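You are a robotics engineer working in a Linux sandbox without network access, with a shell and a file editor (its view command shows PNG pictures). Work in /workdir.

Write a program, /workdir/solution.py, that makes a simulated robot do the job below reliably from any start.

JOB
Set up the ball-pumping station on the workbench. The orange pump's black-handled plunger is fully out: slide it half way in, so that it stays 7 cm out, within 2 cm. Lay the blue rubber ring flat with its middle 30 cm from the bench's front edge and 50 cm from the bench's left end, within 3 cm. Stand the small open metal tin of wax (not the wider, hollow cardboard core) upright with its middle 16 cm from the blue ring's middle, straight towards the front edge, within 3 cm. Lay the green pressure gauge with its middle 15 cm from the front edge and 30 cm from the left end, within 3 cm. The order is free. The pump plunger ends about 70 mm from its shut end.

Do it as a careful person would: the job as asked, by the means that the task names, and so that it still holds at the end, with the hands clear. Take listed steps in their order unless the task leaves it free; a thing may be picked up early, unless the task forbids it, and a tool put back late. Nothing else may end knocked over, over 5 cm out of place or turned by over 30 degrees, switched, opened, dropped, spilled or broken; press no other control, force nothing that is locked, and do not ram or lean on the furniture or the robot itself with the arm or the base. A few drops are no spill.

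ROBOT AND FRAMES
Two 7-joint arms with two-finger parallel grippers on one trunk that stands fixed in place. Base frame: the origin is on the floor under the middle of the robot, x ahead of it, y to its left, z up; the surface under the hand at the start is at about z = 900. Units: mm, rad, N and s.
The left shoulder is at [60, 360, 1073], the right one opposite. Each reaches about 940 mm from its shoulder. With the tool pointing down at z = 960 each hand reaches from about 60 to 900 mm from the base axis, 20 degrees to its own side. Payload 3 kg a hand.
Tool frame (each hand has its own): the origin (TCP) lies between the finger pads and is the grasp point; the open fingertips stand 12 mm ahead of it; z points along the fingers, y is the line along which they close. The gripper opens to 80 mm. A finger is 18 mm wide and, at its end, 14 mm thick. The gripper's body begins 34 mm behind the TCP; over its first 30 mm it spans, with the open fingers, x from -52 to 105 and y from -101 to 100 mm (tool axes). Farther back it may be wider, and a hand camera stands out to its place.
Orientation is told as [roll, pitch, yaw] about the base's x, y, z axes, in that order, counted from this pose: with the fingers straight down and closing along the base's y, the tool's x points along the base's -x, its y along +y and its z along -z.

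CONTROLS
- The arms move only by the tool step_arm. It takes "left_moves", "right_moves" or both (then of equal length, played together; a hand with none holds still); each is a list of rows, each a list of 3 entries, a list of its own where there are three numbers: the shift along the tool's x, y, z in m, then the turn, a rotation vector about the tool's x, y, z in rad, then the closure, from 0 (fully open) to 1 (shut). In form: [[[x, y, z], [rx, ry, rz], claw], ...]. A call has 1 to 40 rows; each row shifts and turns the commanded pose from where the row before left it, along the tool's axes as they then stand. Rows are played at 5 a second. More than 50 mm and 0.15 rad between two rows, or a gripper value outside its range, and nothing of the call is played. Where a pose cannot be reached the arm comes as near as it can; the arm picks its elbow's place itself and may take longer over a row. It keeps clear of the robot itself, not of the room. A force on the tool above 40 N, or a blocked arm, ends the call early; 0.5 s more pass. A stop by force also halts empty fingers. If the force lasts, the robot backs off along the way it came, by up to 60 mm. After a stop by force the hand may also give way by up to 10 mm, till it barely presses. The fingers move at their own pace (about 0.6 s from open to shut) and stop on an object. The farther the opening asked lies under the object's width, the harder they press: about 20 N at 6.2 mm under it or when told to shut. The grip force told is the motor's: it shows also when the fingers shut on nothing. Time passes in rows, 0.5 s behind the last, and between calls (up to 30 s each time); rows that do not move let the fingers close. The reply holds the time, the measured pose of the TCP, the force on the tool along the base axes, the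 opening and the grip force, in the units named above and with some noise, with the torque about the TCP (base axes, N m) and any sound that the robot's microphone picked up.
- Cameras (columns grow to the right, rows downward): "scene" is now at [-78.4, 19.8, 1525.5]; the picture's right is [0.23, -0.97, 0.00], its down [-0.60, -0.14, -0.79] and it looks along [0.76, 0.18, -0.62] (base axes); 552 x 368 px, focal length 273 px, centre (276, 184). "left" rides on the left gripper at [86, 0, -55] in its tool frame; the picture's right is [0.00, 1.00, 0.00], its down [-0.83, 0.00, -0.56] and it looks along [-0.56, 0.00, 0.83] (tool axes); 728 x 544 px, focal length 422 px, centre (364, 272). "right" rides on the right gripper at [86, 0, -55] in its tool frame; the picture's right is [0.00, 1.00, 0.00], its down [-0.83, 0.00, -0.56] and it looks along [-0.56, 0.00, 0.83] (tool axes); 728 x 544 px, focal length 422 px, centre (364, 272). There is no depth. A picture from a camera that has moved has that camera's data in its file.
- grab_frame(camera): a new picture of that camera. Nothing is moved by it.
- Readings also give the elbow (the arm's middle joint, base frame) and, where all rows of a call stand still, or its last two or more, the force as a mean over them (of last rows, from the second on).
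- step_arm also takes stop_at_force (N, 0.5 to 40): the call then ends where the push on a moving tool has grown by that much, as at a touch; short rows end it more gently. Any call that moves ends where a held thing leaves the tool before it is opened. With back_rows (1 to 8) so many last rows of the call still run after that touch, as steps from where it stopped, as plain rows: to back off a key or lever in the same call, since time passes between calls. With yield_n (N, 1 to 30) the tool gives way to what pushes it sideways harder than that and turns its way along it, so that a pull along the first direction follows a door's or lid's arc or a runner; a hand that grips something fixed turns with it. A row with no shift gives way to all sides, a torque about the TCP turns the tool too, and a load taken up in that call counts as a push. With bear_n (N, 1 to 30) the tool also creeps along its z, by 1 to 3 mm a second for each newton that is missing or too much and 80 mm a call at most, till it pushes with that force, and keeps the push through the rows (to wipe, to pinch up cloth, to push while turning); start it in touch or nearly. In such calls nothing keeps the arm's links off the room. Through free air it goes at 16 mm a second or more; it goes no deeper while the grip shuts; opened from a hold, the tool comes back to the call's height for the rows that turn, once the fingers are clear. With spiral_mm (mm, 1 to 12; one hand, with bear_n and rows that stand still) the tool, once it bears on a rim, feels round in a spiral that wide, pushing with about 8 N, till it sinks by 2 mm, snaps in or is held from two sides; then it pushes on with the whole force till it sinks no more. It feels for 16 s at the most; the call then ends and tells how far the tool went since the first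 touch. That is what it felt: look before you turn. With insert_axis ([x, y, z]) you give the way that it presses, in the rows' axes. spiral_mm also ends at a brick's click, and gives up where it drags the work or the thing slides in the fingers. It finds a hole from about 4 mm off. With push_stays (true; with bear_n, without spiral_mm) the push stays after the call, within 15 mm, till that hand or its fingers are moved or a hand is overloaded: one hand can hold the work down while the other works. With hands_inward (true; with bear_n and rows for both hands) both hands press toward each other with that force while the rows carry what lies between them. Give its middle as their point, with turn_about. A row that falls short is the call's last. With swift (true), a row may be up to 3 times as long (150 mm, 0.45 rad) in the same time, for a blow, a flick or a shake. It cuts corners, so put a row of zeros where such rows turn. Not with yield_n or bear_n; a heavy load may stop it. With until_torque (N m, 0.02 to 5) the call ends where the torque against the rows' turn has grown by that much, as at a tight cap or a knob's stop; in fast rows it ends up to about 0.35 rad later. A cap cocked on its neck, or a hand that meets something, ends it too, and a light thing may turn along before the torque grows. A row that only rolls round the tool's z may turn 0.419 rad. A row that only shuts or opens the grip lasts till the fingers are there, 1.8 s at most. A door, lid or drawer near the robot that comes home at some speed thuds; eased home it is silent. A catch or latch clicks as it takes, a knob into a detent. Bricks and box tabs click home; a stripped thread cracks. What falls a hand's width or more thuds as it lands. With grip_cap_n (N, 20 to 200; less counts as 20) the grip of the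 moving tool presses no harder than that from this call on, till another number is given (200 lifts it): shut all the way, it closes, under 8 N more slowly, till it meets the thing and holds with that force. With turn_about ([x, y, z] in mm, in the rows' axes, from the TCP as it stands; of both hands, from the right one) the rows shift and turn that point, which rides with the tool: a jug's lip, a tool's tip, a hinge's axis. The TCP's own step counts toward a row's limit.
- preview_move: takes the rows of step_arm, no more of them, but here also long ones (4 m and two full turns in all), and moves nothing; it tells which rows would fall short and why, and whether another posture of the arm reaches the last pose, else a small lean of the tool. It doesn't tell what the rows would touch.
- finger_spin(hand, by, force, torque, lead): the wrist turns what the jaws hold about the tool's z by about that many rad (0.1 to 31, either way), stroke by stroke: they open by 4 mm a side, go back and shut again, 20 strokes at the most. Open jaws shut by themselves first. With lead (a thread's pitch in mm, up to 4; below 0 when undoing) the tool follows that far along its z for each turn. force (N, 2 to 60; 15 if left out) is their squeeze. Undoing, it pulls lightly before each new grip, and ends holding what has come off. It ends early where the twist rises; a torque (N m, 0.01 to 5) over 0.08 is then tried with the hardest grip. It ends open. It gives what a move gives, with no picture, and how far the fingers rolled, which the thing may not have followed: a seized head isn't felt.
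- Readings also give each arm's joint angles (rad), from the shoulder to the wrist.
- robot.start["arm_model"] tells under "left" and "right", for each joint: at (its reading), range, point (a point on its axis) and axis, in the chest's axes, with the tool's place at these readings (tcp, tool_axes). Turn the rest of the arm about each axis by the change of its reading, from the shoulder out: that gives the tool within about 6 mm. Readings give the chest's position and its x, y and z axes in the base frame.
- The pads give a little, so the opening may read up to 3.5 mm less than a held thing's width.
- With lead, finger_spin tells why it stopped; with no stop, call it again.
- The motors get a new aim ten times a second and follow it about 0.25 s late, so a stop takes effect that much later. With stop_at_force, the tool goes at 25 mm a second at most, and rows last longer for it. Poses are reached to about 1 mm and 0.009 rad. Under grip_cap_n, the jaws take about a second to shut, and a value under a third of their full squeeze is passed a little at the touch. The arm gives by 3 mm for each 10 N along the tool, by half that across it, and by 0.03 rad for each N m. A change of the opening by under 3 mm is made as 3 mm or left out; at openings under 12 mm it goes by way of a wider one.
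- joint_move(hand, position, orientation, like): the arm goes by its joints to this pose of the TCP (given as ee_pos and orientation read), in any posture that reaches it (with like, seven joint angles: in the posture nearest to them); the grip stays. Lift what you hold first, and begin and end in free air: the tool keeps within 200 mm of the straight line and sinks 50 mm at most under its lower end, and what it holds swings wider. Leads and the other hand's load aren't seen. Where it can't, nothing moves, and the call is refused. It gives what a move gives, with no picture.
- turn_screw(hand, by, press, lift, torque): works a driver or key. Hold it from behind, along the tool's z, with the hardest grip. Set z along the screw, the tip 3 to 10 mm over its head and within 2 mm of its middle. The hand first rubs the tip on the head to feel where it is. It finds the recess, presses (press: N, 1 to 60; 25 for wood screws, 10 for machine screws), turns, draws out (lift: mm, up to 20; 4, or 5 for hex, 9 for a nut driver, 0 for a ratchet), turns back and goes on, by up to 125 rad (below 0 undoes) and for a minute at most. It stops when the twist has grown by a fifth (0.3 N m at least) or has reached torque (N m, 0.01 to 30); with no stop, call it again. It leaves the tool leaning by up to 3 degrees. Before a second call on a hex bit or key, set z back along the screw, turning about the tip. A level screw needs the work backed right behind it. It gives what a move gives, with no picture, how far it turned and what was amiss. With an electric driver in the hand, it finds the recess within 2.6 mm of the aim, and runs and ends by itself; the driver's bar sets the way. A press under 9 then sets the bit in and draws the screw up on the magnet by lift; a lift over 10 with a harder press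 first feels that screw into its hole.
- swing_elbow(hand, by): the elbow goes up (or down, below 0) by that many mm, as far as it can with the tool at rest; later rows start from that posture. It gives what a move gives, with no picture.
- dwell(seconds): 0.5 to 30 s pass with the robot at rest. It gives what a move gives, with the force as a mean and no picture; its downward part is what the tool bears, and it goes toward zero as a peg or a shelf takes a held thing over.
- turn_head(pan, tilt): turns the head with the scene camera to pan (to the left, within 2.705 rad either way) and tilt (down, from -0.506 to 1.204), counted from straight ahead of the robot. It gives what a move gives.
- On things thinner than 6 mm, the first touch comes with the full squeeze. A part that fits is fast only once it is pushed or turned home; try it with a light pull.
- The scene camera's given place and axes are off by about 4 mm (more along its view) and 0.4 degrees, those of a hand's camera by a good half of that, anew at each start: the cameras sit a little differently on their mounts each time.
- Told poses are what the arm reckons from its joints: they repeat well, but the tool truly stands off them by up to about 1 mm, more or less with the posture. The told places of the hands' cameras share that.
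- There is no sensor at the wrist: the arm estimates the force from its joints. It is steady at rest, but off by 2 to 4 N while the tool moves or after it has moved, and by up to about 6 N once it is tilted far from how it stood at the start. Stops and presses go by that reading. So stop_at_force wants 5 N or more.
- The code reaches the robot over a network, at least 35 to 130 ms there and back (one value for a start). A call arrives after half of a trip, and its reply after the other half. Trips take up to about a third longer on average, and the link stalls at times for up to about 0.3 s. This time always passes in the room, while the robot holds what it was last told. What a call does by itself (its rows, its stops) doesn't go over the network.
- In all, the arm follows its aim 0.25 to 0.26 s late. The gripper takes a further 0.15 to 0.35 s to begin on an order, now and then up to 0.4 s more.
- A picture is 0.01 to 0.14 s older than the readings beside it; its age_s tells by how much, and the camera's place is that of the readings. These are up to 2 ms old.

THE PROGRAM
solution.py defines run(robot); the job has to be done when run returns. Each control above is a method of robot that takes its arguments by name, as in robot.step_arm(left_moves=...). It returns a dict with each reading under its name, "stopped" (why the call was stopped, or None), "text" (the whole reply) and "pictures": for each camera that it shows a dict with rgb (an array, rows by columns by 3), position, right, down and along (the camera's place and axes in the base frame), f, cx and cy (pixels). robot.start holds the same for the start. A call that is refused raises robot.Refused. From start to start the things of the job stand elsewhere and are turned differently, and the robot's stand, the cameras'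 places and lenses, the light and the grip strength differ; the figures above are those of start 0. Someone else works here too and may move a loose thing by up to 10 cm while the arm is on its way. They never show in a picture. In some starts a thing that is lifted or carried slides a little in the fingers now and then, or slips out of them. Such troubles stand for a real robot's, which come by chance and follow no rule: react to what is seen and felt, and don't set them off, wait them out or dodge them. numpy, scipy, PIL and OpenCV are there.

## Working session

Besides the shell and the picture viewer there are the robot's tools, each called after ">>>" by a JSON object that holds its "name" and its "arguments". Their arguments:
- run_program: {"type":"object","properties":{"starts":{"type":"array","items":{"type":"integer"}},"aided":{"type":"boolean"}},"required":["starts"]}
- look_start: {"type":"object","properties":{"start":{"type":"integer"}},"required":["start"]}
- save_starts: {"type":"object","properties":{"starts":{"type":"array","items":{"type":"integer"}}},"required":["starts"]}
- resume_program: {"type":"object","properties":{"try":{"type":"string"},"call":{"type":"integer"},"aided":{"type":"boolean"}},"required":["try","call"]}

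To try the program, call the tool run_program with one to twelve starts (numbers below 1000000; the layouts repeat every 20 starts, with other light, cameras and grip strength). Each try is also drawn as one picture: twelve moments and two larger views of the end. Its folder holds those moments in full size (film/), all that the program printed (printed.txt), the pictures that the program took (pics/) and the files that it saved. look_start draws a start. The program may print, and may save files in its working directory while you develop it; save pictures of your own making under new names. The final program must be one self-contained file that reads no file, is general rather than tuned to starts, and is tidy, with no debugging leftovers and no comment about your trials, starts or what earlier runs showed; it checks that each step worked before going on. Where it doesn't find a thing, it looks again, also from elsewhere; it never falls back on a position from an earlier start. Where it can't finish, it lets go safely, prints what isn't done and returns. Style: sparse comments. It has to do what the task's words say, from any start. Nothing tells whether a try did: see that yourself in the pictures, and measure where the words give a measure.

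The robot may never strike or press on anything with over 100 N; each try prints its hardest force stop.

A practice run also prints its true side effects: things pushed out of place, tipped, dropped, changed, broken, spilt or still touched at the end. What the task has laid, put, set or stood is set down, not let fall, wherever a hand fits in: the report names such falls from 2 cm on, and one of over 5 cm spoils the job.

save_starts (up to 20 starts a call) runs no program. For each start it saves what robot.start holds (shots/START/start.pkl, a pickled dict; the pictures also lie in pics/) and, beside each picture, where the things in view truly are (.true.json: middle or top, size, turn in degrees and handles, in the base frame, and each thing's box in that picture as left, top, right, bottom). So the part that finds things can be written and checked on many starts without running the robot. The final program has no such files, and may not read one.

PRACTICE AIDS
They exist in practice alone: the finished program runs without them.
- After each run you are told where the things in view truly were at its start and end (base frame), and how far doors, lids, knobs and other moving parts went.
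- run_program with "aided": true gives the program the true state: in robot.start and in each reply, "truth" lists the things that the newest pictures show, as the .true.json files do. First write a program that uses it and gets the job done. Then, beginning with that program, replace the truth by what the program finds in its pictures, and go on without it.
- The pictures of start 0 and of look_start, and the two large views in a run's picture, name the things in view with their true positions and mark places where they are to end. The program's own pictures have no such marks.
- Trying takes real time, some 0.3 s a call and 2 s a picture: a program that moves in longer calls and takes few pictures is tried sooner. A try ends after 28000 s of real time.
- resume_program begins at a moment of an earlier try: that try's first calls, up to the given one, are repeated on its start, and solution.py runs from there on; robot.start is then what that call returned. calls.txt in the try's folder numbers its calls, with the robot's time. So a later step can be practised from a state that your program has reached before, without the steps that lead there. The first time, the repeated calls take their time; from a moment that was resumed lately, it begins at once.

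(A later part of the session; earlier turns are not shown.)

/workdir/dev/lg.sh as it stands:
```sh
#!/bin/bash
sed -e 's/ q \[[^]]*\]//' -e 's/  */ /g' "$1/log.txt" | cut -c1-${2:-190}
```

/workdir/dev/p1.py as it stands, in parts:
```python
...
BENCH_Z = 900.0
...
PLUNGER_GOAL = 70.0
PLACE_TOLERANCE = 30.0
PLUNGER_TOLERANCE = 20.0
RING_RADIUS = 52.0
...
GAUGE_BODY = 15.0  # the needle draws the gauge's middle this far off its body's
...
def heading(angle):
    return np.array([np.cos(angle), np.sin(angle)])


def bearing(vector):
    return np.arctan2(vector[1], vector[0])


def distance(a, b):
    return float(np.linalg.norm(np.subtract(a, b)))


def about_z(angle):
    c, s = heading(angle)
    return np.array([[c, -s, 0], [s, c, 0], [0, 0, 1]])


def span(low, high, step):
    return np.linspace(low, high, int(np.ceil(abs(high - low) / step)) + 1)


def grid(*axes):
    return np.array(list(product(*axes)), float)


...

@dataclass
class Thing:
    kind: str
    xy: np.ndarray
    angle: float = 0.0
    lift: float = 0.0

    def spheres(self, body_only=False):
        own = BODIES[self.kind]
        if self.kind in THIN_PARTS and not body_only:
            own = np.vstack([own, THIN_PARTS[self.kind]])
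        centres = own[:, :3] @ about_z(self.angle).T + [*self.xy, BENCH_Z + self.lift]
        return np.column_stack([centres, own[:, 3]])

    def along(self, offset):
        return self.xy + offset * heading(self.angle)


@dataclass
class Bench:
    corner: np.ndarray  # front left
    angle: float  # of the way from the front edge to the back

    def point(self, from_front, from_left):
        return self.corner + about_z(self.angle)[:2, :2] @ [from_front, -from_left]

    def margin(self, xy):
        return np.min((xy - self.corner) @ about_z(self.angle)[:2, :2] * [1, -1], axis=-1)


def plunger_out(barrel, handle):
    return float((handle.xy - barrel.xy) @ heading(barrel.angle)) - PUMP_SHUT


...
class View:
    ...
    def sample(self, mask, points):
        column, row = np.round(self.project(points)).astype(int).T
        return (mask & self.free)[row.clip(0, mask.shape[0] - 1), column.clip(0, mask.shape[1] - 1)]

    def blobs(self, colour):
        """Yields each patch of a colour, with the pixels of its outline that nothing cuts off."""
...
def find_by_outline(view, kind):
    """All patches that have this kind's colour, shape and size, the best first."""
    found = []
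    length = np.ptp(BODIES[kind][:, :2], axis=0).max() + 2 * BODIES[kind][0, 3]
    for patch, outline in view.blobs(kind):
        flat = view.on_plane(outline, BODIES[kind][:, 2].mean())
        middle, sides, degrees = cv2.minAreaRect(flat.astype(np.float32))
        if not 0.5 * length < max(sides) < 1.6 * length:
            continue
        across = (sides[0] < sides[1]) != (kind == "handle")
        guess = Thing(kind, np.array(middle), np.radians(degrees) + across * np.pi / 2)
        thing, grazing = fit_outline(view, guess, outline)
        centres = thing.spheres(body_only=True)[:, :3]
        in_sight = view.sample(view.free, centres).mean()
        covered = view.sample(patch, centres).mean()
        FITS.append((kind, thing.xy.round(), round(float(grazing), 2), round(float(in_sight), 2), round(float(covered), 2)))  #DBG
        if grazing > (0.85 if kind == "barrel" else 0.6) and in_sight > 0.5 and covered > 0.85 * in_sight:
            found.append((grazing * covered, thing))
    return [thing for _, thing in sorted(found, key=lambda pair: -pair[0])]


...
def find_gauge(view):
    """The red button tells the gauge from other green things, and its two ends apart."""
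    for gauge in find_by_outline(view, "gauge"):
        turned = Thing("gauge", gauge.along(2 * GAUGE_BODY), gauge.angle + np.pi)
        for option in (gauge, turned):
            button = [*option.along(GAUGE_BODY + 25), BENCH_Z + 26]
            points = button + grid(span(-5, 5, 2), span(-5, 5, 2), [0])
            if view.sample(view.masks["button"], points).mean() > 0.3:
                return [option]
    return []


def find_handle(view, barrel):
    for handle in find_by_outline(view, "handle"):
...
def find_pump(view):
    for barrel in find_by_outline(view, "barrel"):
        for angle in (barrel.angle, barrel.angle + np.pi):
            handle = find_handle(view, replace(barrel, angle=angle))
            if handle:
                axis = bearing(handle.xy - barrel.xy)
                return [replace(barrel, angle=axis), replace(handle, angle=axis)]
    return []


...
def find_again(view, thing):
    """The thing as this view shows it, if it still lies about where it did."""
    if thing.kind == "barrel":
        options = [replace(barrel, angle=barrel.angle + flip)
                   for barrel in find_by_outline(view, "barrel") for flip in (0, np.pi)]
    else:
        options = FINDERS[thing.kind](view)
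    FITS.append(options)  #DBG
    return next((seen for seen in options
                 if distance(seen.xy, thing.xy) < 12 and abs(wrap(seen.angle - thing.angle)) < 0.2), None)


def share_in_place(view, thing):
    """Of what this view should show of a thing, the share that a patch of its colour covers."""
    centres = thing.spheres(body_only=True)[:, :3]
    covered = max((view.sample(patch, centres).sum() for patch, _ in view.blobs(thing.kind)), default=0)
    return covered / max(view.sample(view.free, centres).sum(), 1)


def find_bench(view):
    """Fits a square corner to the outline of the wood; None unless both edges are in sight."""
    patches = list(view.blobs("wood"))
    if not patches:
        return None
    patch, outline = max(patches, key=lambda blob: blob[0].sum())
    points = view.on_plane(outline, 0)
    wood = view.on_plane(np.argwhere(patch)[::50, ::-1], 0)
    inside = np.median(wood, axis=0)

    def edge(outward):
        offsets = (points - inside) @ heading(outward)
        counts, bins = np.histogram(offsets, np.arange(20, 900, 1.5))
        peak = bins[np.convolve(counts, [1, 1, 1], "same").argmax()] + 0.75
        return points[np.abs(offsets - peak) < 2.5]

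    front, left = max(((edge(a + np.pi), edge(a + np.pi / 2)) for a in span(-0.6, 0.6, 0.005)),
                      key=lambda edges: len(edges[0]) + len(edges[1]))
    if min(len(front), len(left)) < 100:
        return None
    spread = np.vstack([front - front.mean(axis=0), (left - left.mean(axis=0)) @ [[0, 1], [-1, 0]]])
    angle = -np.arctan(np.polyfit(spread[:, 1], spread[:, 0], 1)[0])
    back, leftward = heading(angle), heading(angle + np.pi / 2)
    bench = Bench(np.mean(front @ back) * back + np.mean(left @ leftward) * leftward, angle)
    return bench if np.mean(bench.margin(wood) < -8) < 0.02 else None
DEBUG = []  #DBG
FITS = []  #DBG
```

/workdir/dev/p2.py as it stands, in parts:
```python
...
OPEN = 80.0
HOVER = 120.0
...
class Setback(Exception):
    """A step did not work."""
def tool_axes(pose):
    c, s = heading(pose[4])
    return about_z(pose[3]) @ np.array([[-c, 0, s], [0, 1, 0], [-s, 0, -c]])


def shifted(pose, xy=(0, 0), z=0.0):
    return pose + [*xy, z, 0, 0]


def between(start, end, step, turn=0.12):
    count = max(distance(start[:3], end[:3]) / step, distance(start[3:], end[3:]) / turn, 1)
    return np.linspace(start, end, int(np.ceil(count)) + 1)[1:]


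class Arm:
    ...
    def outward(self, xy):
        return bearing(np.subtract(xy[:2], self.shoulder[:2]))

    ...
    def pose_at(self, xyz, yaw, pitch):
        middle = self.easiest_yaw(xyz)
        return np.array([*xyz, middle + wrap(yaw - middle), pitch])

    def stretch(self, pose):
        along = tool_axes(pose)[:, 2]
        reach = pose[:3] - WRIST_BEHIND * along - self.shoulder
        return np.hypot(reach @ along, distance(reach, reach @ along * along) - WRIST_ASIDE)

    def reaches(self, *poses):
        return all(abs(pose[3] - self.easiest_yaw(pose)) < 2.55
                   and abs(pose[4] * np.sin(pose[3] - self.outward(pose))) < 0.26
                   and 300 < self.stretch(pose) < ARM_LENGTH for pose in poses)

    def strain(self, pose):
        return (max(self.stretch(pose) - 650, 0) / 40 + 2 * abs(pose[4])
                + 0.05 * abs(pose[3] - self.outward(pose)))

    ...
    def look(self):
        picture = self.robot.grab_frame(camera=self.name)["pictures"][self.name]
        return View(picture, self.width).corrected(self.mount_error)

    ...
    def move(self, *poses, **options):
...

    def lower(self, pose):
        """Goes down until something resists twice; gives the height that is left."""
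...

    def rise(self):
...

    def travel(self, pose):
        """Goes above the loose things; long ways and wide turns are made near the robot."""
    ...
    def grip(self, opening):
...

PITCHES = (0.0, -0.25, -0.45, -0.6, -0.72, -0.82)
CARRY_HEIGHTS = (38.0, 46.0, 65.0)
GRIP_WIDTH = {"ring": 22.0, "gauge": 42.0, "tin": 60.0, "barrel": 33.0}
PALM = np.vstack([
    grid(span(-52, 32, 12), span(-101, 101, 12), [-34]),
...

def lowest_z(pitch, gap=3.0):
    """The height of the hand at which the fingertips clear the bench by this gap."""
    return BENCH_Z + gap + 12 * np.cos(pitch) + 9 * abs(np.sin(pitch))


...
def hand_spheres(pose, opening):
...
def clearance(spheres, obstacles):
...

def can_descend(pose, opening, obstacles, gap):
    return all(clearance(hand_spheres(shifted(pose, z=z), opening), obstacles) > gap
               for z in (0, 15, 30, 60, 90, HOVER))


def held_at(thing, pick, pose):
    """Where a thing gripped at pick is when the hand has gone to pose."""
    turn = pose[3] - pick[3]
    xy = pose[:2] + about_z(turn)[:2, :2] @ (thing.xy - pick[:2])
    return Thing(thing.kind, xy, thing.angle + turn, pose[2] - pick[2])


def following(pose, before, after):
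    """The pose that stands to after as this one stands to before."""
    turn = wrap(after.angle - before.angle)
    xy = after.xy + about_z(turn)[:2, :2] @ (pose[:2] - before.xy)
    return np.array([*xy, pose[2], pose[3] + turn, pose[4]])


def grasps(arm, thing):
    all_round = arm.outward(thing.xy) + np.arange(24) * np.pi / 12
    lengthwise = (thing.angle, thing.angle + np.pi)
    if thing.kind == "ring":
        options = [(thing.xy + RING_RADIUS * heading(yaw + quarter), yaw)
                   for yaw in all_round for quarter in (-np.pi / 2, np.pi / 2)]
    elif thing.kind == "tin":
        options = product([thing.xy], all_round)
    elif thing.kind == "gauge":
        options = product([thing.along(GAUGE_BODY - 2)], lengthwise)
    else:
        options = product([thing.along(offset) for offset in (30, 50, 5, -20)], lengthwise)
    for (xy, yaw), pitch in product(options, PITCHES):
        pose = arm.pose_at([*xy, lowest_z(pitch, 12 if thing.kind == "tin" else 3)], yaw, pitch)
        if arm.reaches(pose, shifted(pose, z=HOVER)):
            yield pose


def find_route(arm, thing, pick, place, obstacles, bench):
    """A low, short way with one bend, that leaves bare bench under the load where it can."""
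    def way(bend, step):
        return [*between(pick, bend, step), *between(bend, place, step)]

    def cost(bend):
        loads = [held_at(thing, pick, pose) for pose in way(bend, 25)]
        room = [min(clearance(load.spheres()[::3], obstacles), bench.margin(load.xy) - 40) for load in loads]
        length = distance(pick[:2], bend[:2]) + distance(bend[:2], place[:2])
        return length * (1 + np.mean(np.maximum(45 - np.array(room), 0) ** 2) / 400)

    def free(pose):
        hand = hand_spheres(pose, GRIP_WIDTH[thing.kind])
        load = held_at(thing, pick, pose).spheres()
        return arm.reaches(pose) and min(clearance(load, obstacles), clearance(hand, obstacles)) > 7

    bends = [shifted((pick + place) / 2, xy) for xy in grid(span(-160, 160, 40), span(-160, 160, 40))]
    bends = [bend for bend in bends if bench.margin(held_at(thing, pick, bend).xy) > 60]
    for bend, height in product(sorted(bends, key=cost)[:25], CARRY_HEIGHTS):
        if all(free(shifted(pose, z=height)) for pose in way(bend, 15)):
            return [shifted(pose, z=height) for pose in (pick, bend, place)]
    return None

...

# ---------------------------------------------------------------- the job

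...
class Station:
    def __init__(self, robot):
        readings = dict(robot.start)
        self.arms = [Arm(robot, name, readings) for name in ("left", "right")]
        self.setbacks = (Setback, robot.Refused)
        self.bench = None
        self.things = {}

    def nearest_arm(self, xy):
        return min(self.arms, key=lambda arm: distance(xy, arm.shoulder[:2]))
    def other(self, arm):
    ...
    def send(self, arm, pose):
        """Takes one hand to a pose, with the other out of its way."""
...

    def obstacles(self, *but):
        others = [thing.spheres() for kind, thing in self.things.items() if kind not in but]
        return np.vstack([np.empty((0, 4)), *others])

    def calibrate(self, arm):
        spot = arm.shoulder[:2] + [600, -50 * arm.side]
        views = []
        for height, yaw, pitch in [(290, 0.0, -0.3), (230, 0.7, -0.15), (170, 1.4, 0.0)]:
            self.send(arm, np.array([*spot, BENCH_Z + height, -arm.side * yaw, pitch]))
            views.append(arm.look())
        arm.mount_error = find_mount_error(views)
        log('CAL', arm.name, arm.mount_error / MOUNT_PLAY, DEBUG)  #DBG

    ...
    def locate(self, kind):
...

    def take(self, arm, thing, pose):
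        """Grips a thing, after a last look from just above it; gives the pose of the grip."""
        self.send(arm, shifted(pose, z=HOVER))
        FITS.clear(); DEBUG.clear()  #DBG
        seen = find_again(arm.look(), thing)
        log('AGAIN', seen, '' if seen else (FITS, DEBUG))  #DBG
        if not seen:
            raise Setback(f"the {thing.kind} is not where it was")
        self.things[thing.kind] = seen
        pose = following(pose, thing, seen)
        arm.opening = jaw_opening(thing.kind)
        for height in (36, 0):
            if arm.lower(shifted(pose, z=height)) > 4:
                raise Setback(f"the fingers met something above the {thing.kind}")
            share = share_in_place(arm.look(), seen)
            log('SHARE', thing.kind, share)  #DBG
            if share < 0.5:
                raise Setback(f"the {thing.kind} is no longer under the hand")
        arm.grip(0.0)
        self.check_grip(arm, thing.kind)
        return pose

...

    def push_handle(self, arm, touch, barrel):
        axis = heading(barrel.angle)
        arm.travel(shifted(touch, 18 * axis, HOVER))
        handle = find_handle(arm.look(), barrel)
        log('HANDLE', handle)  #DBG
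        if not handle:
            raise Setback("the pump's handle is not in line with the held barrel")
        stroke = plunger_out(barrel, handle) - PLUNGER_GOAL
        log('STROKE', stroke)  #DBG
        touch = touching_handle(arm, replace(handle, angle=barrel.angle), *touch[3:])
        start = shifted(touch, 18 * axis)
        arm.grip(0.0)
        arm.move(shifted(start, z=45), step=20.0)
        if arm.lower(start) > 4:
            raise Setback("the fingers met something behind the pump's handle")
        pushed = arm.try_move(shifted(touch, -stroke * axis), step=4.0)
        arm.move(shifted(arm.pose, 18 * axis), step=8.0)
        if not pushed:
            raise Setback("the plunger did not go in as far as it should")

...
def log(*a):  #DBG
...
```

View /workdir/dev/a.png

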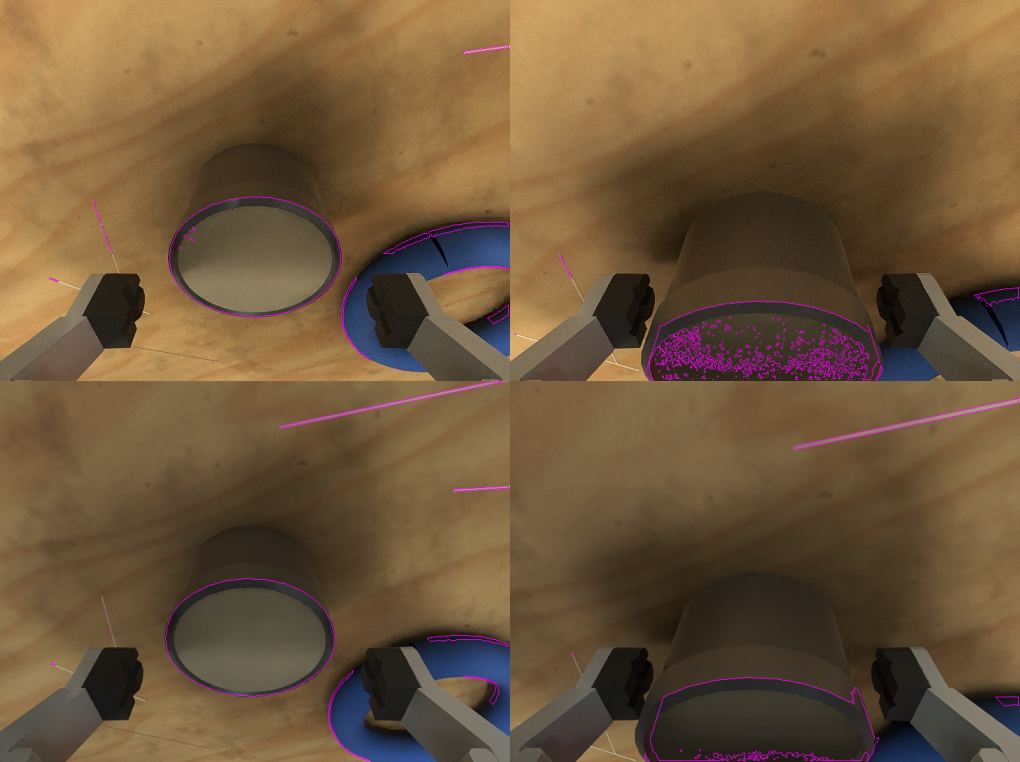

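```bash
cd /workdir && python - <<'E'
from dev.ed import Ed
with Ed('dev/p1.py') as e:
    e.cut('def share_in_place','def find_bench','''def share_in_place(view, thing):
    """Of what this view should show of a thing's top, the share that has the thing's colour."""
    centres = thing.spheres(body_only=True)[:, :3]
    top = centres[centres[:, 2] >= np.percentile(centres[:, 2], 70)]
    covered = max((view.sample(patch, top).sum() for patch, _ in view.blobs(thing.kind)), default=0)
    return covered / max(view.sample(view.free, top).sum(), 1)


''')
with Ed('dev/p2.py') as e:
    e.cut('PITCHES = ','PALM = ','''PITCHES = (0.0, -0.25, -0.45, -0.6, -0.72, -0.82)
CARRY_HEIGHTS = (38.0, 46.0, 65.0)
LEEWAYS = ((11, 12, 0.0), (9, 6, 0.5), (6, 3, 1.0), (4, 1, 2.5))  # inside the fingers, outside, cost
''')
    e.cut('@dataclass\nclass Carry','def lowest_z','''@dataclass
class Grasp:
    arm: Arm
    thing: Thing
    pose: np.ndarray
    width: float
    cost: float
    play: float = 11.0  # between each open finger and the thing

    @property
    def opening(self):
        return min(OPEN, self.width + 2 * self.play)


''')
    e.cut('def can_descend','def held_at','')
    e.cut('def grasps','# ---------------------------------------------------------------- the job','''def grasps(arm, thing):
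    all_round = arm.outward(thing.xy) + np.arange(24) * np.pi / 12
    lengthwise = (thing.angle, thing.angle + np.pi)
    yaws = all_round if thing.kind in ("ring", "tin") else lengthwise
    for (along, aside, width, gap, cost), yaw, pitch in product(HOLDS[thing.kind], yaws, PITCHES):
        xy = thing.along(along) + aside * heading(yaw + np.pi / 2)
        pose = arm.pose_at([*xy, lowest_z(pitch, gap)], yaw, pitch)
        if arm.reaches(pose, shifted(pose, z=HOVER)):
            yield Grasp(arm, thing, pose, width, cost)


def touching_handle(arm, handle, yaw, pitch):
    """The pose in which the shut fingertips touch the middle of the handle's outer face."""
    pose = arm.pose_at([*handle.along(11), lowest_z(pitch, 6)], yaw, pitch)
    tips = grid([-8, 8], [-13, 13], [11]) @ tool_axes(pose)[:2].T
    lead = tips @ heading(handle.angle)
    return shifted(pose, -tips[lead < lead.min() + 2].mean(axis=0))


@dataclass
class Planner:
    arms: list
    bench: Bench
    obstacles: np.ndarray
    blocked: list  # poses to which the fingers did not get down

    def can_descend(self, pose, opening, gap):
        return all(clearance(hand_spheres(shifted(pose, z=z), opening), self.obstacles) > gap
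                   for z in (0, 15, 30, 60, 90, HOVER))

    def clear_grasps(self, arm, thing):
        for grasp in grasps(arm, thing):
            blocks = sum(distance(grasp.pose[:2], pose[:2]) < 12 and abs(np.sin(grasp.pose[3] - pose[3])) < 0.4
                         for pose in self.blocked)
            for play, gap, cost in LEEWAYS:
                option = replace(grasp, play=play, cost=grasp.cost + cost + 1.5 * blocks)
                if self.can_descend(option.pose, option.opening, gap):
                    yield option
                    break

    def route(self, grasp, place):
        """A low, short way with one bend, that leaves bare bench under the load where it can."""
        pick = grasp.pose

        def way(bend, step):
            return [*between(pick, bend, step), *between(bend, place, step)]

        def room(pose):
            load = held_at(grasp, pose)
            return min(clearance(load.spheres()[::3], self.obstacles), self.bench.margin(load.xy) - 40)

        def cost(bend):
            length = distance(pick[:2], bend[:2]) + distance(bend[:2], place[:2])
            return length * (1 + np.mean([max(45 - room(pose), 0) ** 2 for pose in way(bend, 25)]) / 400)

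        def free(pose):
            moving = np.vstack([hand_spheres(pose, grasp.width), held_at(grasp, pose).spheres()])
            return grasp.arm.reaches(pose) and clearance(moving, self.obstacles) > 7

        bends = [shifted((pick + place) / 2, xy) for xy in grid(span(-160, 160, 40), span(-160, 160, 40))]
        bends = [bend for bend in bends if self.bench.margin(held_at(grasp, bend).xy) > 60]
        for bend, height in product(sorted(bends, key=cost)[:25], CARRY_HEIGHTS):
            if all(free(shifted(pose, z=height)) for pose in way(bend, 15)):
                return [shifted(bend, z=height), shifted(place, z=height), place]
        return None

    def carry(self, thing, goal):
        """A grasp and the hand's poses from there to the goal, or None."""
        options = []
        for arm in self.arms:
            for grasp, turn in product(self.clear_grasps(arm, thing), span(-np.pi / 2, np.pi / 2, 0.2)):
                place = following(grasp.pose, thing, Thing(thing.kind, goal, thing.angle + turn))
                if arm.reaches(place, shifted(place, z=HOVER)):
                    effort = grasp.cost + arm.strain(grasp.pose) + arm.strain(place) + 0.2 * abs(turn)
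                    options += [(effort + cost, grasp, place, gap) for _, gap, cost in LEEWAYS]
        options.sort(key=lambda option: option[0])
        clear = ((grasp, place) for _, grasp, place, gap in options
                 if clearance(held_at(grasp, place).spheres(), self.obstacles) > gap
                 and self.can_descend(place, grasp.opening, gap))
        for grasp, place in islice(clear, 16):
            route = self.route(grasp, place)
            if route:
                return grasp, route
        return None

    def relay(self, thing, goal):
        """A carry to a free spot between the arms, from which a second one reaches the goal."""
        spots = [xy for xy in grid(span(400, 800, 25), span(-150, 150, 50)) if self.bench.margin(xy) > 85]
        spots.sort(key=lambda xy: max(distance(xy, arm.shoulder[:2]) for arm in self.arms))
        free = (xy for xy in spots if distance(xy, thing.xy) > 40
                and clearance(replace(thing, xy=xy).spheres(), self.obstacles) > 30)
        for xy in islice(free, 8):
            plan = self.carry(thing, xy)
            if plan and self.carry(held_at(plan[0], plan[1][-1]), goal):
                return plan
        return None

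    def push(self, holder, pusher, barrel, handle):
        """Gives the grasp on the barrel, the pusher's pose at the handle, and how far the pump
        must first be drawn along its axis for the pusher to reach the end of its stroke."""
        axis = heading(barrel.angle)
        stroke = plunger_out(barrel, handle) - PLUNGER_GOAL
        options = sorted(self.clear_grasps(holder, barrel), key=lambda grasp: (
            grasp.cost + abs(grasp.pose[4]) + (np.cos(grasp.pose[3] - barrel.angle) < 0)))
        for gap, draw in product((8, 1), range(0, 241, 20)):
            drawn = replace(handle, xy=handle.along(draw))
            if draw and clearance(drawn.spheres(), self.obstacles) < gap:
                continue
            holds = [grasp for grasp in options if holder.reaches(shifted(grasp.pose, draw * axis))]
            touches = []
            for yaw, pitch in product(barrel.angle + np.arange(24) * np.pi / 12, PITCHES[:-1]):
                touch = touching_handle(pusher, drawn, yaw, pitch)
                start, end = shifted(touch, 18 * axis), shifted(touch, -(stroke + 8) * axis)
                if (pusher.reaches(shifted(start, z=HOVER), start, end, shifted(end, z=HOVER))
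                        and all(self.can_descend(pose, 0.0, gap) for pose in np.linspace(start, end, 5))):
                    touches.append((pusher.strain(end) + 0.2 * abs(np.sin(yaw - barrel.angle)), touch))
            if holds and touches:
                return holds[0], min(touches, key=lambda pair: pair[0])[1], draw
        raise LookupError("the hands cannot both get at the pump")


''')
    e.rep('PALM = np.vstack([','''HOLDS = {  # along the thing, aside of its middle, width there, fingertips over the bench, cost
    "ring": [(0, -RING_RADIUS, 22, 3, 0), (0, RING_RADIUS, 22, 3, 0)],
    "tin": [(0, 0, 62, 12, 0)],
    "gauge": [(GAUGE_BODY - 2, 0, 42, 7, 0), (GAUGE_BODY - 63, 0, 11, 3, 2.2)],
    "barrel": [(along, 0, 33, 5, 0) for along in (30, 50, 5, -20)],
}
PALM = np.vstack([''')
    e.rep('def lowest_z(pitch, gap=3.0):','def lowest_z(pitch, gap):')
    e.cut('def held_at','def following','''def held_at(grasp, pose):
    """Where the grasped thing is when the hand has gone to this pose."""
    thing, turn = grasp.thing, pose[3] - grasp.pose[3]
    xy = pose[:2] + about_z(turn)[:2, :2] @ (thing.xy - grasp.pose[:2])
    return Thing(thing.kind, xy, thing.angle + turn, pose[2] - grasp.pose[2])


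''')
    e.cut('    def obstacles(self','    def calibrate','''    def planner(self, *moving):
        others = [thing.spheres() for kind, thing in self.things.items() if kind not in moving]
        return Planner(self.arms, self.bench, np.vstack([np.empty((0, 4)), *others]), self.blocked)

''')
    e.rep('''        self.things = {}
''','''        self.things = {}
        self.blocked = []
''')
    e.cut('    def take(self','    def push_handle','''    def take(self, grasp):
        """Grips a thing, watching it on the way down; gives the pose of the grip."""
        arm, kind = grasp.arm, grasp.thing.kind
        self.send(arm, shifted(grasp.pose, z=HOVER))
        FITS.clear(); DEBUG.clear()  #DBG
        seen = find_again(arm.look(), grasp.thing)
        log('AGAIN', seen, '' if seen else (FITS, DEBUG))  #DBG
        if not seen:
            raise Setback(f"the {kind} is not where it was")
        self.things[kind] = seen
        pose = following(grasp.pose, grasp.thing, seen)
        arm.opening = grasp.opening
        arm.lower(shifted(pose, z=36))
        share = share_in_place(arm.look(), seen)
        log('SHARE', kind, share)  #DBG
        if share < 0.5:
            raise Setback(f"the {kind} is no longer under the hand")
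        if arm.lower(pose) > 4:
            self.blocked.append(pose)
            raise Setback(f"the hand met something on its way down to the {kind}")
        arm.grip(0.0)
        self.check_grip(grasp)
        return pose

    def check_grip(self, grasp):
        if not -9 < grasp.arm.width - grasp.width < 6:
            raise Setback(f"the {grasp.thing.kind} is not in the grip")

    def let_go(self, grasp):
        """Sets down whatever the hand holds and gets clear of it."""
        arm = grasp.arm
        if arm.opening == 0:
            height = arm.pose[2] - grasp.pose[2]
            if height > 2.5 and arm.grip(0.0) > 1:
                arm.lower(shifted(arm.pose, z=-height))
            arm.grip(min(OPEN, arm.width + 2 * grasp.play))
        arm.rise()
        arm.grip(OPEN)

    def carry(self, grasp, route):
        arm, (bend, above, place) = grasp.arm, route
        log('PLAN', grasp.thing.kind, arm.name, grasp.pose, place, bend[:3], grasp.opening, arm.stretch(grasp.pose).round(), arm.stretch(place).round())  #DBG
        try:
            pick = self.take(grasp)
            lifted = shifted(pick, z=bend[2] - pick[2])
            for pose in (lifted, bend, above):
                arm.move(pose, step=18.0)
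                self.check_grip(grasp)
            landed = held_at(grasp, place)
            if arm.lower(place) > 15 and arm.grip(0.0) > 5 and not find_again(arm.look(), landed):
                arm.move(above, bend, lifted, step=18.0)
                raise Setback(f"the {landed.kind} met something before it reached the bench")
            self.things[landed.kind] = landed
        finally:
            self.let_go(grasp)

    def place(self, kind):
        """One step towards a thing's goal; True once it is seen there."""
        goal = self.goal(kind)
        thing = self.locate(kind)
        if distance(thing.xy, goal) < PLACE_TOLERANCE / 2.5:
            return True
        planner = self.planner(kind)
        plan = planner.carry(thing, goal) or planner.relay(thing, goal)
        if not plan:
            raise LookupError(f"no way was found to move the {kind}")
        self.carry(*plan)
        return False

    def set_plunger(self):
        """One hand holds the barrel while the other pushes the handle; True once it is seen set."""
        barrel = self.locate("barrel")
        handle = self.things["handle"]
        log('OUT', plunger_out(barrel, handle))  #DBG
        if plunger_out(barrel, handle) < PLUNGER_GOAL + PLUNGER_TOLERANCE / 2:
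            return True
        holder = self.arms[int(handle.xy[1] > barrel.xy[1])]
        pusher = self.other(holder)
        grasp, touch, draw = self.planner("barrel", "handle").push(holder, pusher, barrel, handle)
        log('PUSH', grasp.pose, touch, draw)  #DBG
        try:
            hold = self.take(grasp)
            barrel = self.things["barrel"]
            try:
                if draw:
                    holder.move(shifted(hold, draw * heading(barrel.angle)), stop_at_force=12)
                self.push_handle(pusher, touch, replace(barrel, xy=barrel.along(draw)))
            finally:
                pusher.travel(pusher.rest)
                pusher.grip(OPEN)
                if draw:
                    holder.move(hold, stop_at_force=12)
        finally:
            self.let_go(grasp)
        return False

''')
E
cat dev/p1.py dev/p2.py > solution.py
cat > dev/test_plan.py <<'E'
import sys,json,time; sys.path.insert(0,'/workdir')
import numpy as np,pickle
import solution as S
from solution import *
np.set_printoptions(suppress=True,precision=2,linewidth=200,legacy='1.25')
class R: Refused=ValueError
def setup(i):
    R.start=pickle.load(open(f'shots/{i}/start.pkl','rb'))
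    T={t['name']:np.array(t.get('centre',t.get('top'))[:2]) for t in json.load(open(f'shots/{i}/pics/000_scene.true.json'))['things']}
    st=Station(R); st.bench=Bench(T['free end of the workbench']+[-375,315],0)
    h=st.bench.point(250,766)
    st.things={t.kind:t for t in [Thing('ring',T['ball ring']),Thing('gauge',T['pressure gauge']+[0,7.5],np.pi/2),Thing('tin',st.bench.point(370,730)),Thing('handle',h,np.pi/2),Thing('barrel',h-[0,269],np.pi/2)]}
    return st
def solve(st,k,show=True):
    goal=st.goal(k) if k!='tin' else st.goal('ring')-[160,0]; out=[]
    while distance(st.things[k].xy,goal)>1:
        t0=time.time(); P=st.planner(k)
        p=P.carry(st.things[k],goal) or P.relay(st.things[k],goal)
        if not p: out.append('NO PLAN'); break
        g,r=p
        out.append(f'{g.arm.name[0]} y{g.pose[3]:.1f}>{r[2][3]:.1f} p{g.pose[4]} w{g.width}+{g.play} h{r[0][2]-r[2][2]:.0f} {time.time()-t0:.1f}s')
        st.things[k]=held_at(g,r[-1])
    return k+': '+', '.join(out)
if __name__=='__main__':
  for i in map(int,sys.argv[1:]):
    try: st=setup(i)
    except KeyError as e: print(i,e); continue
    o=[solve(st,'ring'),solve(st,'gauge')]
    t0=time.time(); r=st.planner('barrel','handle').push(st.arms[1],st.arms[0],st.things['barrel'],st.things['handle']); st.things['handle'].xy=st.things['handle'].xy-[0,70]
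    o+=[f'push {r[0].pose[3:]} {r[1][3:]} {r[2]} {time.time()-t0:.1f}s',solve(st,'tin')]
    print(i,' | '.join(o))
E
python dev/test_plan.py 0 2 5 6 7 8 10 11 14 18
```

```text
0 ring: l y-1.2>-1.2 p0.0 w22+11 h38 2.8s | gauge: r y1.6>1.6 p0.0 w42+11 h38 0.4s, l y-1.6>-1.6 p0.0 w42+11 h38 0.3s | push [1.57 0.  ] [-3.67 -0.72] 0 0.2s | tin: r y3.5>3.5 p-0.45 w62+11 h38 0.3s
2 ring: l y-1.5>-1.5 p0.0 w22+11 h38 1.6s | gauge: r y1.6>1.6 p0.0 w42+9 h38 0.6s, l y-1.6>-1.6 p0.0 w42+11 h38 0.2s | push [1.57 0.  ] [-3.67 -0.72] 0 0.1s | tin: r y3.4>3.4 p-0.45 w62+11 h38 0.3s
5 ring: l y-0.5>-0.5 p0.0 w22+11 h38 1.9s | gauge: r y1.6>1.6 p0.0 w42+11 h38 0.7s, l y-1.6>-1.6 p0.0 w42+11 h38 0.4s | push [1.57 0.  ] [-3.67 -0.25] 0 0.4s | tin: l y-3.5>-3.3 p-0.45 w62+11 h38 0.3s
6 ring: l y-1.2>-1.2 p0.0 w22+11 h38 2.2s | gauge: r y1.6>1.6 p0.0 w42+11 h38 0.5s, l y-1.6>-1.6 p0.0 w42+11 h38 0.3s | push [1.57 0.  ] [-3.67 -0.72] 0 0.2s | tin: r y3.5>3.5 p-0.45 w62+11 h38 0.3s
7 ring: l y-1.5>-1.5 p0.0 w22+11 h38 1.5s | gauge: r y1.6>1.6 p0.0 w42+11 h38 0.4s, l y-1.6>-1.6 p0.0 w42+11 h38 0.2s | push [1.57 0.  ] [-3.67 -0.72] 0 0.1s | tin: r y3.4>3.4 p-0.45 w62+11 h38 0.3s
8 ring: l y-1.6>-1.6 p0.0 w22+11 h38 1.1s | gauge: r y1.6>1.6 p0.0 w42+11 h38 0.3s, l y-1.6>-1.6 p0.0 w42+11 h38 0.2s | push [1.57 0.  ] [-3.67 -0.72] 0 0.1s | tin: r y3.5>3.5 p-0.72 w62+11 h38 0.1s
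10 ring: l y-1.7>-1.7 p0.0 w22+11 h38 1.1s | gauge: r y1.6>1.6 p0.0 w42+11 h38 0.4s, l y-1.6>-1.6 p0.0 w42+11 h38 0.2s | push [1.57 0.  ] [-3.67 -0.72] 0 0.1s | tin: r y3.4>3.4 p-0.45 w62+11 h38 0.2s
11 ring: l y-1.5>-1.5 p0.0 w22+11 h38 1.2s | gauge: r y1.6>1.6 p0.0 w42+9 h46 0.5s, l y-1.6>-1.6 p0.0 w42+11 h38 0.2s | push [1.57 0.  ] [-3.67 -0.72] 0 0.1s | tin: r y3.4>3.4 p-0.45 w62+11 h38 0.2s
14 ring: l y-1.2>-1.2 p0.0 w22+11 h38 1.3s | gauge: r y1.6>1.6 p0.0 w42+6 h38 0.5s, l y-1.6>-1.6 p0.0 w42+11 h38 0.2s | push [1.57 0.  ] [-3.67 -0.72] 0 0.1s | tin: r y3.5>3.5 p-0.45 w62+11 h38 0.2s
18 ring: l y-1.5>-1.5 p0.0 w22+11 h38 1.3s | gauge: r y1.6>1.6 p0.0 w42+11 h38 0.4s, l y-1.6>-1.6 p0.0 w42+11 h38 0.2s | push [1.57 0.  ] [-3.67 -0.72] 0 0.1s | tin: r y3.4>3.4 p-0.45 w62+11 h38 0.2s
```

```bash
cd /workdir && cat > dev/stress.py <<'E'
from test_plan import *
from collections import Counter
rng=np.random.default_rng(int(sys.argv[3]) if len(sys.argv)>3 else 0); kind=sys.argv[1]; C=Counter()
for n in range(int(sys.argv[2])):
    i=n%20
    try: st=setup(i)
    except KeyError: continue
    if kind in('gauge','tin'): st.things['ring'].xy=st.goal('ring')
    if kind=='tin': st.things['gauge'].xy=st.goal('gauge'); st.things['handle'].xy=st.things['handle'].xy-[0,70]
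    t=st.things[kind]
    while True:
        m=Thing(kind,t.xy+rng.uniform(40,100)*heading(rng.uniform(0,6.3)),t.angle+(rng.uniform(-.3,.3) if kind=='gauge' else 0))
        c=clearance(m.spheres(),st.planner(kind).obstacles)
        if c>2 and st.bench.margin(m.xy)>10: break
    st.things[kind]=m
    r=solve(st,kind)
    tag='none' if 'NO PLAN' in r else 'stem' if 'w11' in r else 'high' if 'h65' in r else 'ok'
    C[tag]+=1
    if tag!='ok': print(i,m.xy.round(),round(m.angle,2),round(c),r)
print(C)
E
cd dev && ln -sfn ../shots shots; (timeout 550 python stress.py gauge 200 > g.txt &  timeout 550 python stress.py tin 100 > t.txt; timeout 300 python stress.py ring 40 > r.txt; wait); cat g.txt t.txt r.txt
```

```text
10 [ 707. -369.] 1.54 4 gauge: r y1.5>1.5 p0.0 w11+4 h38 0.3s, l y-1.6>-1.6 p0.0 w42+11 h38 0.1s
11 [ 831. -258.] 1.3 37 gauge: r y1.3>1.3 p0.0 w11+11 h38 0.3s, l y-1.8>-1.8 p0.0 w42+11 h38 0.1s
11 [ 849. -404.] 1.65 57 gauge: NO PLAN
11 [ 787. -272.] 1.7 5 gauge: r y1.7>1.7 p0.0 w11+4 h38 0.4s, l y-1.4>-1.4 p0.0 w42+11 h38 0.2s
2 [ 696. -389.] 1.41 7 gauge: r y1.4>1.4 p0.0 w11+9 h38 0.6s, l y-1.7>-1.7 p0.0 w42+11 h38 0.3s
16 [ 693. -495.] 1.32 6 gauge: r y1.3>1.3 p0.0 w11+11 h38 0.5s, l y-1.8>-1.8 p0.0 w42+11 h38 0.2s
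11 [ 870. -362.] 1.37 77 gauge: NO PLAN
6 [ 695. -300.] 1.56 18 gauge: r y1.6>1.6 p0.0 w11+9 h38 0.6s, l y-1.6>-1.6 p0.0 w42+11 h38 0.3s
11 [ 895. -401.] 1.3 100 gauge: NO PLAN
10 [ 696. -351.] 1.74 12 gauge: r y1.7>1.7 p0.0 w11+4 h38 0.4s, l y-1.4>-1.4 p0.0 w42+11 h38 0.2s
18 [ 699. -502.] 1.59 13 gauge: r y1.6>1.6 p0.0 w11+9 h38 0.4s, l y-1.6>-1.6 p0.0 w42+11 h38 0.2s
11 [ 806. -406.] 1.41 14 gauge: r y1.4>1.4 p-0.25 w11+6 h46 0.7s, l y-1.7>-1.7 p0.0 w42+11 h38 0.2s
11 [ 855. -405.] 1.59 66 gauge: NO PLAN
16 [ 698. -387.] 1.58 14 gauge: r y1.6>1.6 p0.0 w11+6 h38 0.4s, l y-1.6>-1.6 p0.0 w42+11 h38 0.2s
11 [ 878. -353.] 1.49 89 gauge: NO PLAN
18 [ 693. -485.] 1.35 7 gauge: r y1.3>1.3 p0.0 w11+11 h38 0.4s, l y-1.8>-1.8 p0.0 w42+11 h38 0.2s
Counter({'ok': 184, 'stem': 11, 'none': 5})
5 [959.  72.] 0.0 167 tin: NO PLAN
6 [959. -61.] 0.0 169 tin: NO PLAN
13 [969. -90.] 0.0 171 tin: NO PLAN
6 [956. -47.] 0.0 157 tin: NO PLAN
14 [919. -42.] 0.0 131 tin: NO PLAN
15 [ 940. -113.] 0.0 135 tin: NO PLAN
18 [ 947. -131.] 0.0 156 tin: NO PLAN
3 [ 946. -113.] 0.0 140 tin: NO PLAN
5 [964.  52.] 0.0 163 tin: NO PLAN
7 [ 966. -155.] 0.0 162 tin: NO PLAN
8 [968. -88.] 0.0 128 tin: NO PLAN
15 [946. -66.] 0.0 162 tin: NO PLAN
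16 [ 953. -122.] 0.0 165 tin: NO PLAN
18 [958. -91.] 0.0 153 tin: NO PLAN
19 [953. -43.] 0.0 151 tin: NO PLAN
11 [925. -58.] 0.0 107 tin: NO PLAN
18 [937. -61.] 0.0 117 tin: NO PLAN
19 [956. -46.] 0.0 156 tin: NO PLAN
1 [939. -89.] 0.0 145 tin: NO PLAN
5 [931.  69.] 0.0 142 tin: NO PLAN
8 [998. -99.] 0.0 147 tin: NO PLAN
Counter({'ok': 79, 'none': 21})
Counter({'ok': 40})
```

```bash
cd /workdir && cat dev/p1.py dev/p2.py | sed 's/(GAUGE_BODY - 63, 0, 11, 3, 2.2)/(GAUGE_BODY - 63, 0, 11, 3, -2.2)/' > solution.py
```

```text
(no output)
```

>>> {"name": "run_program", "arguments": {"starts": [74,71]}}

```text
start 74: the program ran to its end; ended at 812 s after 311 calls; force stops 0; side effects: none; picture: runs/012_start74/film.png
truly, at the start (base frame, mm): pump plunger middle [750.0, -132.0, 916.0], slid to 140.0 (shut 0.0, open 140.0); ball ring middle [626.0, -94.0, 911.0], turned 180.0 degrees; free end of the workbench top [875.0, 335.0, 900.0], turned 180.0 degrees; open wax tin middle [870.0, -80.0, 921.0], turned 180.0 degrees; pressure gauge middle [683.0, -451.0, 911.0], turned 180.0 degrees; bleed button middle [683.0, -403.0, 925.0], slid to -0.0 (shut 0.0, open 3.0); ball pump middle [750.0, -405.0, 916.0], turned 180.0 degrees
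truly, at the end (base frame, mm): pump plunger middle [751.0, -202.0, 916.0], slid to 69.0 (shut 0.0, open 140.0); ball ring middle [798.0, 149.0, 911.0], turned 179.0 degrees; free end of the workbench top [875.0, 335.0, 900.0], turned 180.0 degrees; open wax tin middle [639.0, 151.0, 921.0], turned 179.0 degrees; pressure gauge middle [599.0, -8.0, 911.0], turned 180.0 degrees; ball pump middle [749.0, -405.0, 916.0], turned 180.0 degrees
truly, parts that move: pump plunger slides from 0 (shut) to 140 (open) mm: 140 at the start, 69 to 140 on the way, 69 at the end; bleed button slides from 0 (shut) to 3 (open) mm: -0 at the start, -0 to -0 on the way, -0 at the end
gauge: the gauge is not where it was; looking again
gauge: the gauge is not where it was; looking again
gauge: the gauge is not where it was; looking again
gauge: the gauge is not where it was; looking again
gauge: the gauge is not where it was; looking again
gauge: the gauge is not where it was; looking again
gauge: the gauge is not where it was; looking again
tin: stopped in row 4 (right hand): the held thing left the tool; the commanded pose is now the measured one; looking again
gauge: the gauge is not where it was; looking again
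gauge: the gauge is not where it was; looking again
gauge: the gauge is not where it was; looking again
gauge: the gauge is not where it was; looking again
gauge: the gauge is not where it was; looking again
gauge: the gauge is not where it was; looking again
gauge: the gauge is not where it was; looking again
gauge: the gauge is not where it was; looking again
gauge: the gauge is not where it was; looking again
gauge: the gauge is not where it was; looking again
gauge: the gauge is not where it was; looking again
gauge: the gauge is not where it was; looking again
gauge: the gauge is not where it was; looking again
gauge: the gauge is not where it was; looking again
gauge: the gauge is not where it was; looking again
gauge: the gauge is not where it was; looking again
Not done: gauge

start 71: the program ran to its end; ended at 813 s after 303 calls; force stops 0; side effects: none; picture: runs/012_start71/film.png
truly, at the start (base frame, mm): pump plunger middle [750.0, -182.0, 916.0], slid to 140.0 (shut 0.0, open 140.0); ball ring middle [633.0, -147.0, 911.0], turned 180.0 degrees; free end of the workbench top [875.0, 285.0, 900.0], turned 180.0 degrees; open wax tin middle [870.0, -130.0, 921.0], turned 180.0 degrees; pressure gauge middle [821.0, -353.0, 911.0], turned 180.0 degrees; bleed button middle [821.0, -305.0, 925.0], slid to -0.0 (shut 0.0, open 3.0); ball pump middle [750.0, -455.0, 916.0], turned 180.0 degrees
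truly, at the end (base frame, mm): pump plunger middle [752.0, -251.0, 916.0], slid to 71.1 (shut 0.0, open 140.0); ball ring middle [798.0, 98.0, 911.0], turned 179.0 degrees; free end of the workbench top [875.0, 285.0, 900.0], turned 180.0 degrees; open wax tin middle [639.0, 99.0, 921.0], turned 180.0 degrees; pressure gauge middle [600.0, -9.0, 911.0], turned 177.0 degrees; ball pump middle [750.0, -455.0, 916.0], turned 180.0 degrees
truly, parts that move: pump plunger slides from 0 (shut) to 140 (open) mm: 140 at the start, 71.1 to 140 on the way, 71.1 at the end; bleed button slides from 0 (shut) to 3 (open) mm: -0 at the start, -0 to -0 on the way, -0 at the end; dial turns from 0 (shut) to 355 (open) degrees: 0 at the start, 0 to 0 on the way, 0 at the end
gauge: the gauge is no longer under the hand; looking again
gauge: the gauge is not where it was; looking again
gauge: the gauge is not where it was; looking again
gauge: the gauge is not where it was; looking again
gauge: the gauge is not where it was; looking again
gauge: the gauge is not where it was; looking again
gauge: the gauge is not where it was; looking again
gauge: the gauge is not where it was; looking again
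gauge: the gauge is not where it was; looking again
gauge: the gauge is not where it was; looking again
gauge: the gauge is not where it was; looking again
gauge: the gauge is not where it was; looking again
gauge: the gauge is not where it was; looking again
gauge: the gauge is not where it was; looking again
gauge: the gauge is not where it was; looking again
gauge: the gauge is not where it was; looking again
gauge: the gauge is not where it was; looking again
gauge: the gauge is not where it was; looking again
gauge: the gauge is not where it was; looking again
gauge: the gauge is not where it was; looking again
gauge: the gauge is not where it was; looking again
gauge: the gauge is not where it was; looking again
gauge: the gauge is not where it was; looking again
Not done: gauge
```

```bash
cd /workdir && dev/lg.sh runs/012_start71 210 | grep -E "PLAN gauge|AGAIN|SHARE g" | head -9; dev/lg.sh runs/012_start74 100 | grep -A9 -m1 "SHARE g"; ls runs/012_start74/pics/*.png | xargs -n1 basename | sed -n 20,26p | tr '\n' ' '
```

```text
AGAIN Thing(kind='ring', xy=array([ 632.72, -147.42]), angle=0.0, lift=0.0) 
PLAN gauge right [ 826.32 -393.54 915. 1.58 0. ] [600.46 -48. 915. 1.58 0. ] [ 593.39 -260.77 961. ] 33 681.0 538.0
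AGAIN Thing(kind='gauge', xy=array([ 820.79, -344.61]), angle=np.float64(1.5649638384589548), lift=0.0) 
SHARE gauge 0.225
PLAN gauge right [ 803.18 -330.2 915. 1.52 0. ] [597.39 -47.93 915. 1.52 0. ] [ 660.28 -309.06 953. ] 23 658.0 536.0
AGAIN Thing(kind='gauge', xy=array([ 805.04, -279.88]), angle=np.float64(1.5519696508286005), lift=0.0) 
SHARE gauge 1.0
PLAN gauge left [598.94 -50.02 915. -1.62 0. ] [647.53 251.26 915. -1.62 0. ] [623.24 100.62 953. ] 33 591.0 512.0
AGAIN None ([('gauge', array([600., -1.]), 1.0, 0.69, 0.69), []], [])
SHARE gauge 1.0
r 12 rows -> [ 682.3 -491.3 915.7 1.56 -0. ] w 32.7 0.0 F [-2.6, 0.0, 4.3] t 105.9 
r 5 rows -> [ 682.5 -491.2 915.7 1.57 -0. ] w 10.6 32.2 F [-5.0, 0.1, 6.1] t 108.0 
r 5 rows -> [ 682.1 -491.7 951.7 1.56 0. ] w 10.6 32.1 F [-0.5, -0.1, -0.8] t 109.6 
r 9 rows -> [ 642. -389.7 953.1 1.57 0. ] w 10.6 32.3 F [1.8, -1.0, -1.5] t 112.0 
r 22 rows -> [600.1 -47.8 953.2 1.57 0. ] w 10.6 31.9 F [-0.2, -1.0, -1.3] t 117.0 
r 12 rows -> [600. -47.8 915.5 1.57 0. ] w 10.6 31.8 F [-0.2, -1.1, 1.1] t 120.0 
r 5 rows -> [600. -47.6 915.6 1.57 -0.01] w 32.7 0.2 F [0.5, -0.5, -0.4] t 121.9 
r 7 rows -> [ 600. -48.3 1029.7 1.57 -0.01] w 32.7 0.0 F [-0.2, -0.3, -0.2] t 123.9 
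r 5 rows -> [ 600. -48.5 1029.5 1.57 0. ] w 80.2 0.2 F [0.8, -0.3, -0.4] t 126.1 
079_left.png 082_left.png 087_right.png 091_left.png 096_right.png 100_left.png 105_right.png 
```

```bash
cd /workdir && python - <<'E'
from dev.ed import Ed
with Ed('dev/p1.py') as e:
    e.rep('''        return self.xy + offset * heading(self.angle)
''','''        return self.xy + offset * heading(self.angle)

    def either_way(self):
        """The thing as it is and end for end, with its body in the same place."""
        xy = self.along(2 * GAUGE_BODY if self.kind == "gauge" else 0)
        return self, replace(self, xy=xy, angle=self.angle + np.pi)
''')
    e.rep('''    """All patches that have this kind's colour, shape and size, the best first."""''','''    """All ways in which this kind can lie to match a patch of its colour, the best first."""''')
    e.rep('''    return [thing for _, thing in sorted(found, key=lambda pair: -pair[0])]
''','''    found.sort(key=lambda pair: -pair[0])
    return [option for _, thing in found for option in thing.either_way()]
''')
    e.cut('''        turned = Thing("gauge"''','''    return []


def find_handle''','''        button = [*gauge.along(GAUGE_BODY + 25), BENCH_Z + 26] + grid(span(-5, 5, 2), span(-5, 5, 2), [0])
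        if view.sample(view.masks["button"], button).mean() > 0.3:
            return [gauge]
''')
    e.cut('''        for angle in (barrel.angle, barrel.angle + np.pi):''','''    return []


def find_tin''','''        handle = find_handle(view, barrel)
        if handle:
            axis = bearing(handle.xy - barrel.xy)
            return [replace(barrel, angle=axis), replace(handle, angle=axis)]
''')
    e.cut('''    if thing.kind == "barrel":
        options =''','''    FITS.append(options)''','''    finder = {"ring": find_ring, "tin": find_tin}.get(thing.kind)
    options = finder(view) if finder else find_by_outline(view, thing.kind)
''')
with Ed('dev/p2.py') as e:
    e.rep("    blocked: list  # poses to which the fingers did not get down","    failed: list  # poses of grips that did not work")
    e.rep('''            blocks = sum(distance(grasp.pose[:2], pose[:2]) < 12 and abs(np.sin(grasp.pose[3] - pose[3])) < 0.4
                         for pose in self.blocked)
''','''            failures = sum(distance(grasp.pose[:2], pose[:2]) < 12 and abs(grasp.pose[3] - pose[3]) < 0.4
                           for pose in self.failed)
''')
    e.rep("1.5 * blocks","1.5 * failures")
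    e.rep("*others]), self.blocked)","*others]), self.failed_grips)")
    e.rep("        self.blocked = []","        self.failed_grips = []")
    e.rep('''            self.blocked.append(pose)
''','')
    e.rep('''        self.send(arm, shifted(grasp.pose, z=HOVER))
''','''        self.failed_grips.append(grasp.pose)
        self.send(arm, shifted(grasp.pose, z=HOVER))
''')
    e.rep('''        self.check_grip(grasp)
        return pose
''','''        self.check_grip(grasp)
        self.failed_grips.pop()
        return pose
''')
E
cat dev/p1.py dev/p2.py > solution.py; python dev/test_shots.py right | head -3 | cut -c1-130
```

```text
0 r ring [1.9 1.3] | gauge [ 3.4 -0.8] 90 | tin --(box) | barrel [ 1.  -0.6] 90 out 138 [] 0.5s
1 r ring [-0.5 -0.4] | gauge [ 2.1 -0.7] 90 | tin [-0.2  1.1] | barrel --(box) [(0.48, 1539, 0.37, 0.005)] 0.4s
2 r ring [-1.  -1.8] | gauge [ 1.1 -1.7] 90 | tin [-3.7 -0.7] | barrel -- [(0.61, 1649, 0.37, 0.006)] 0.5s
```

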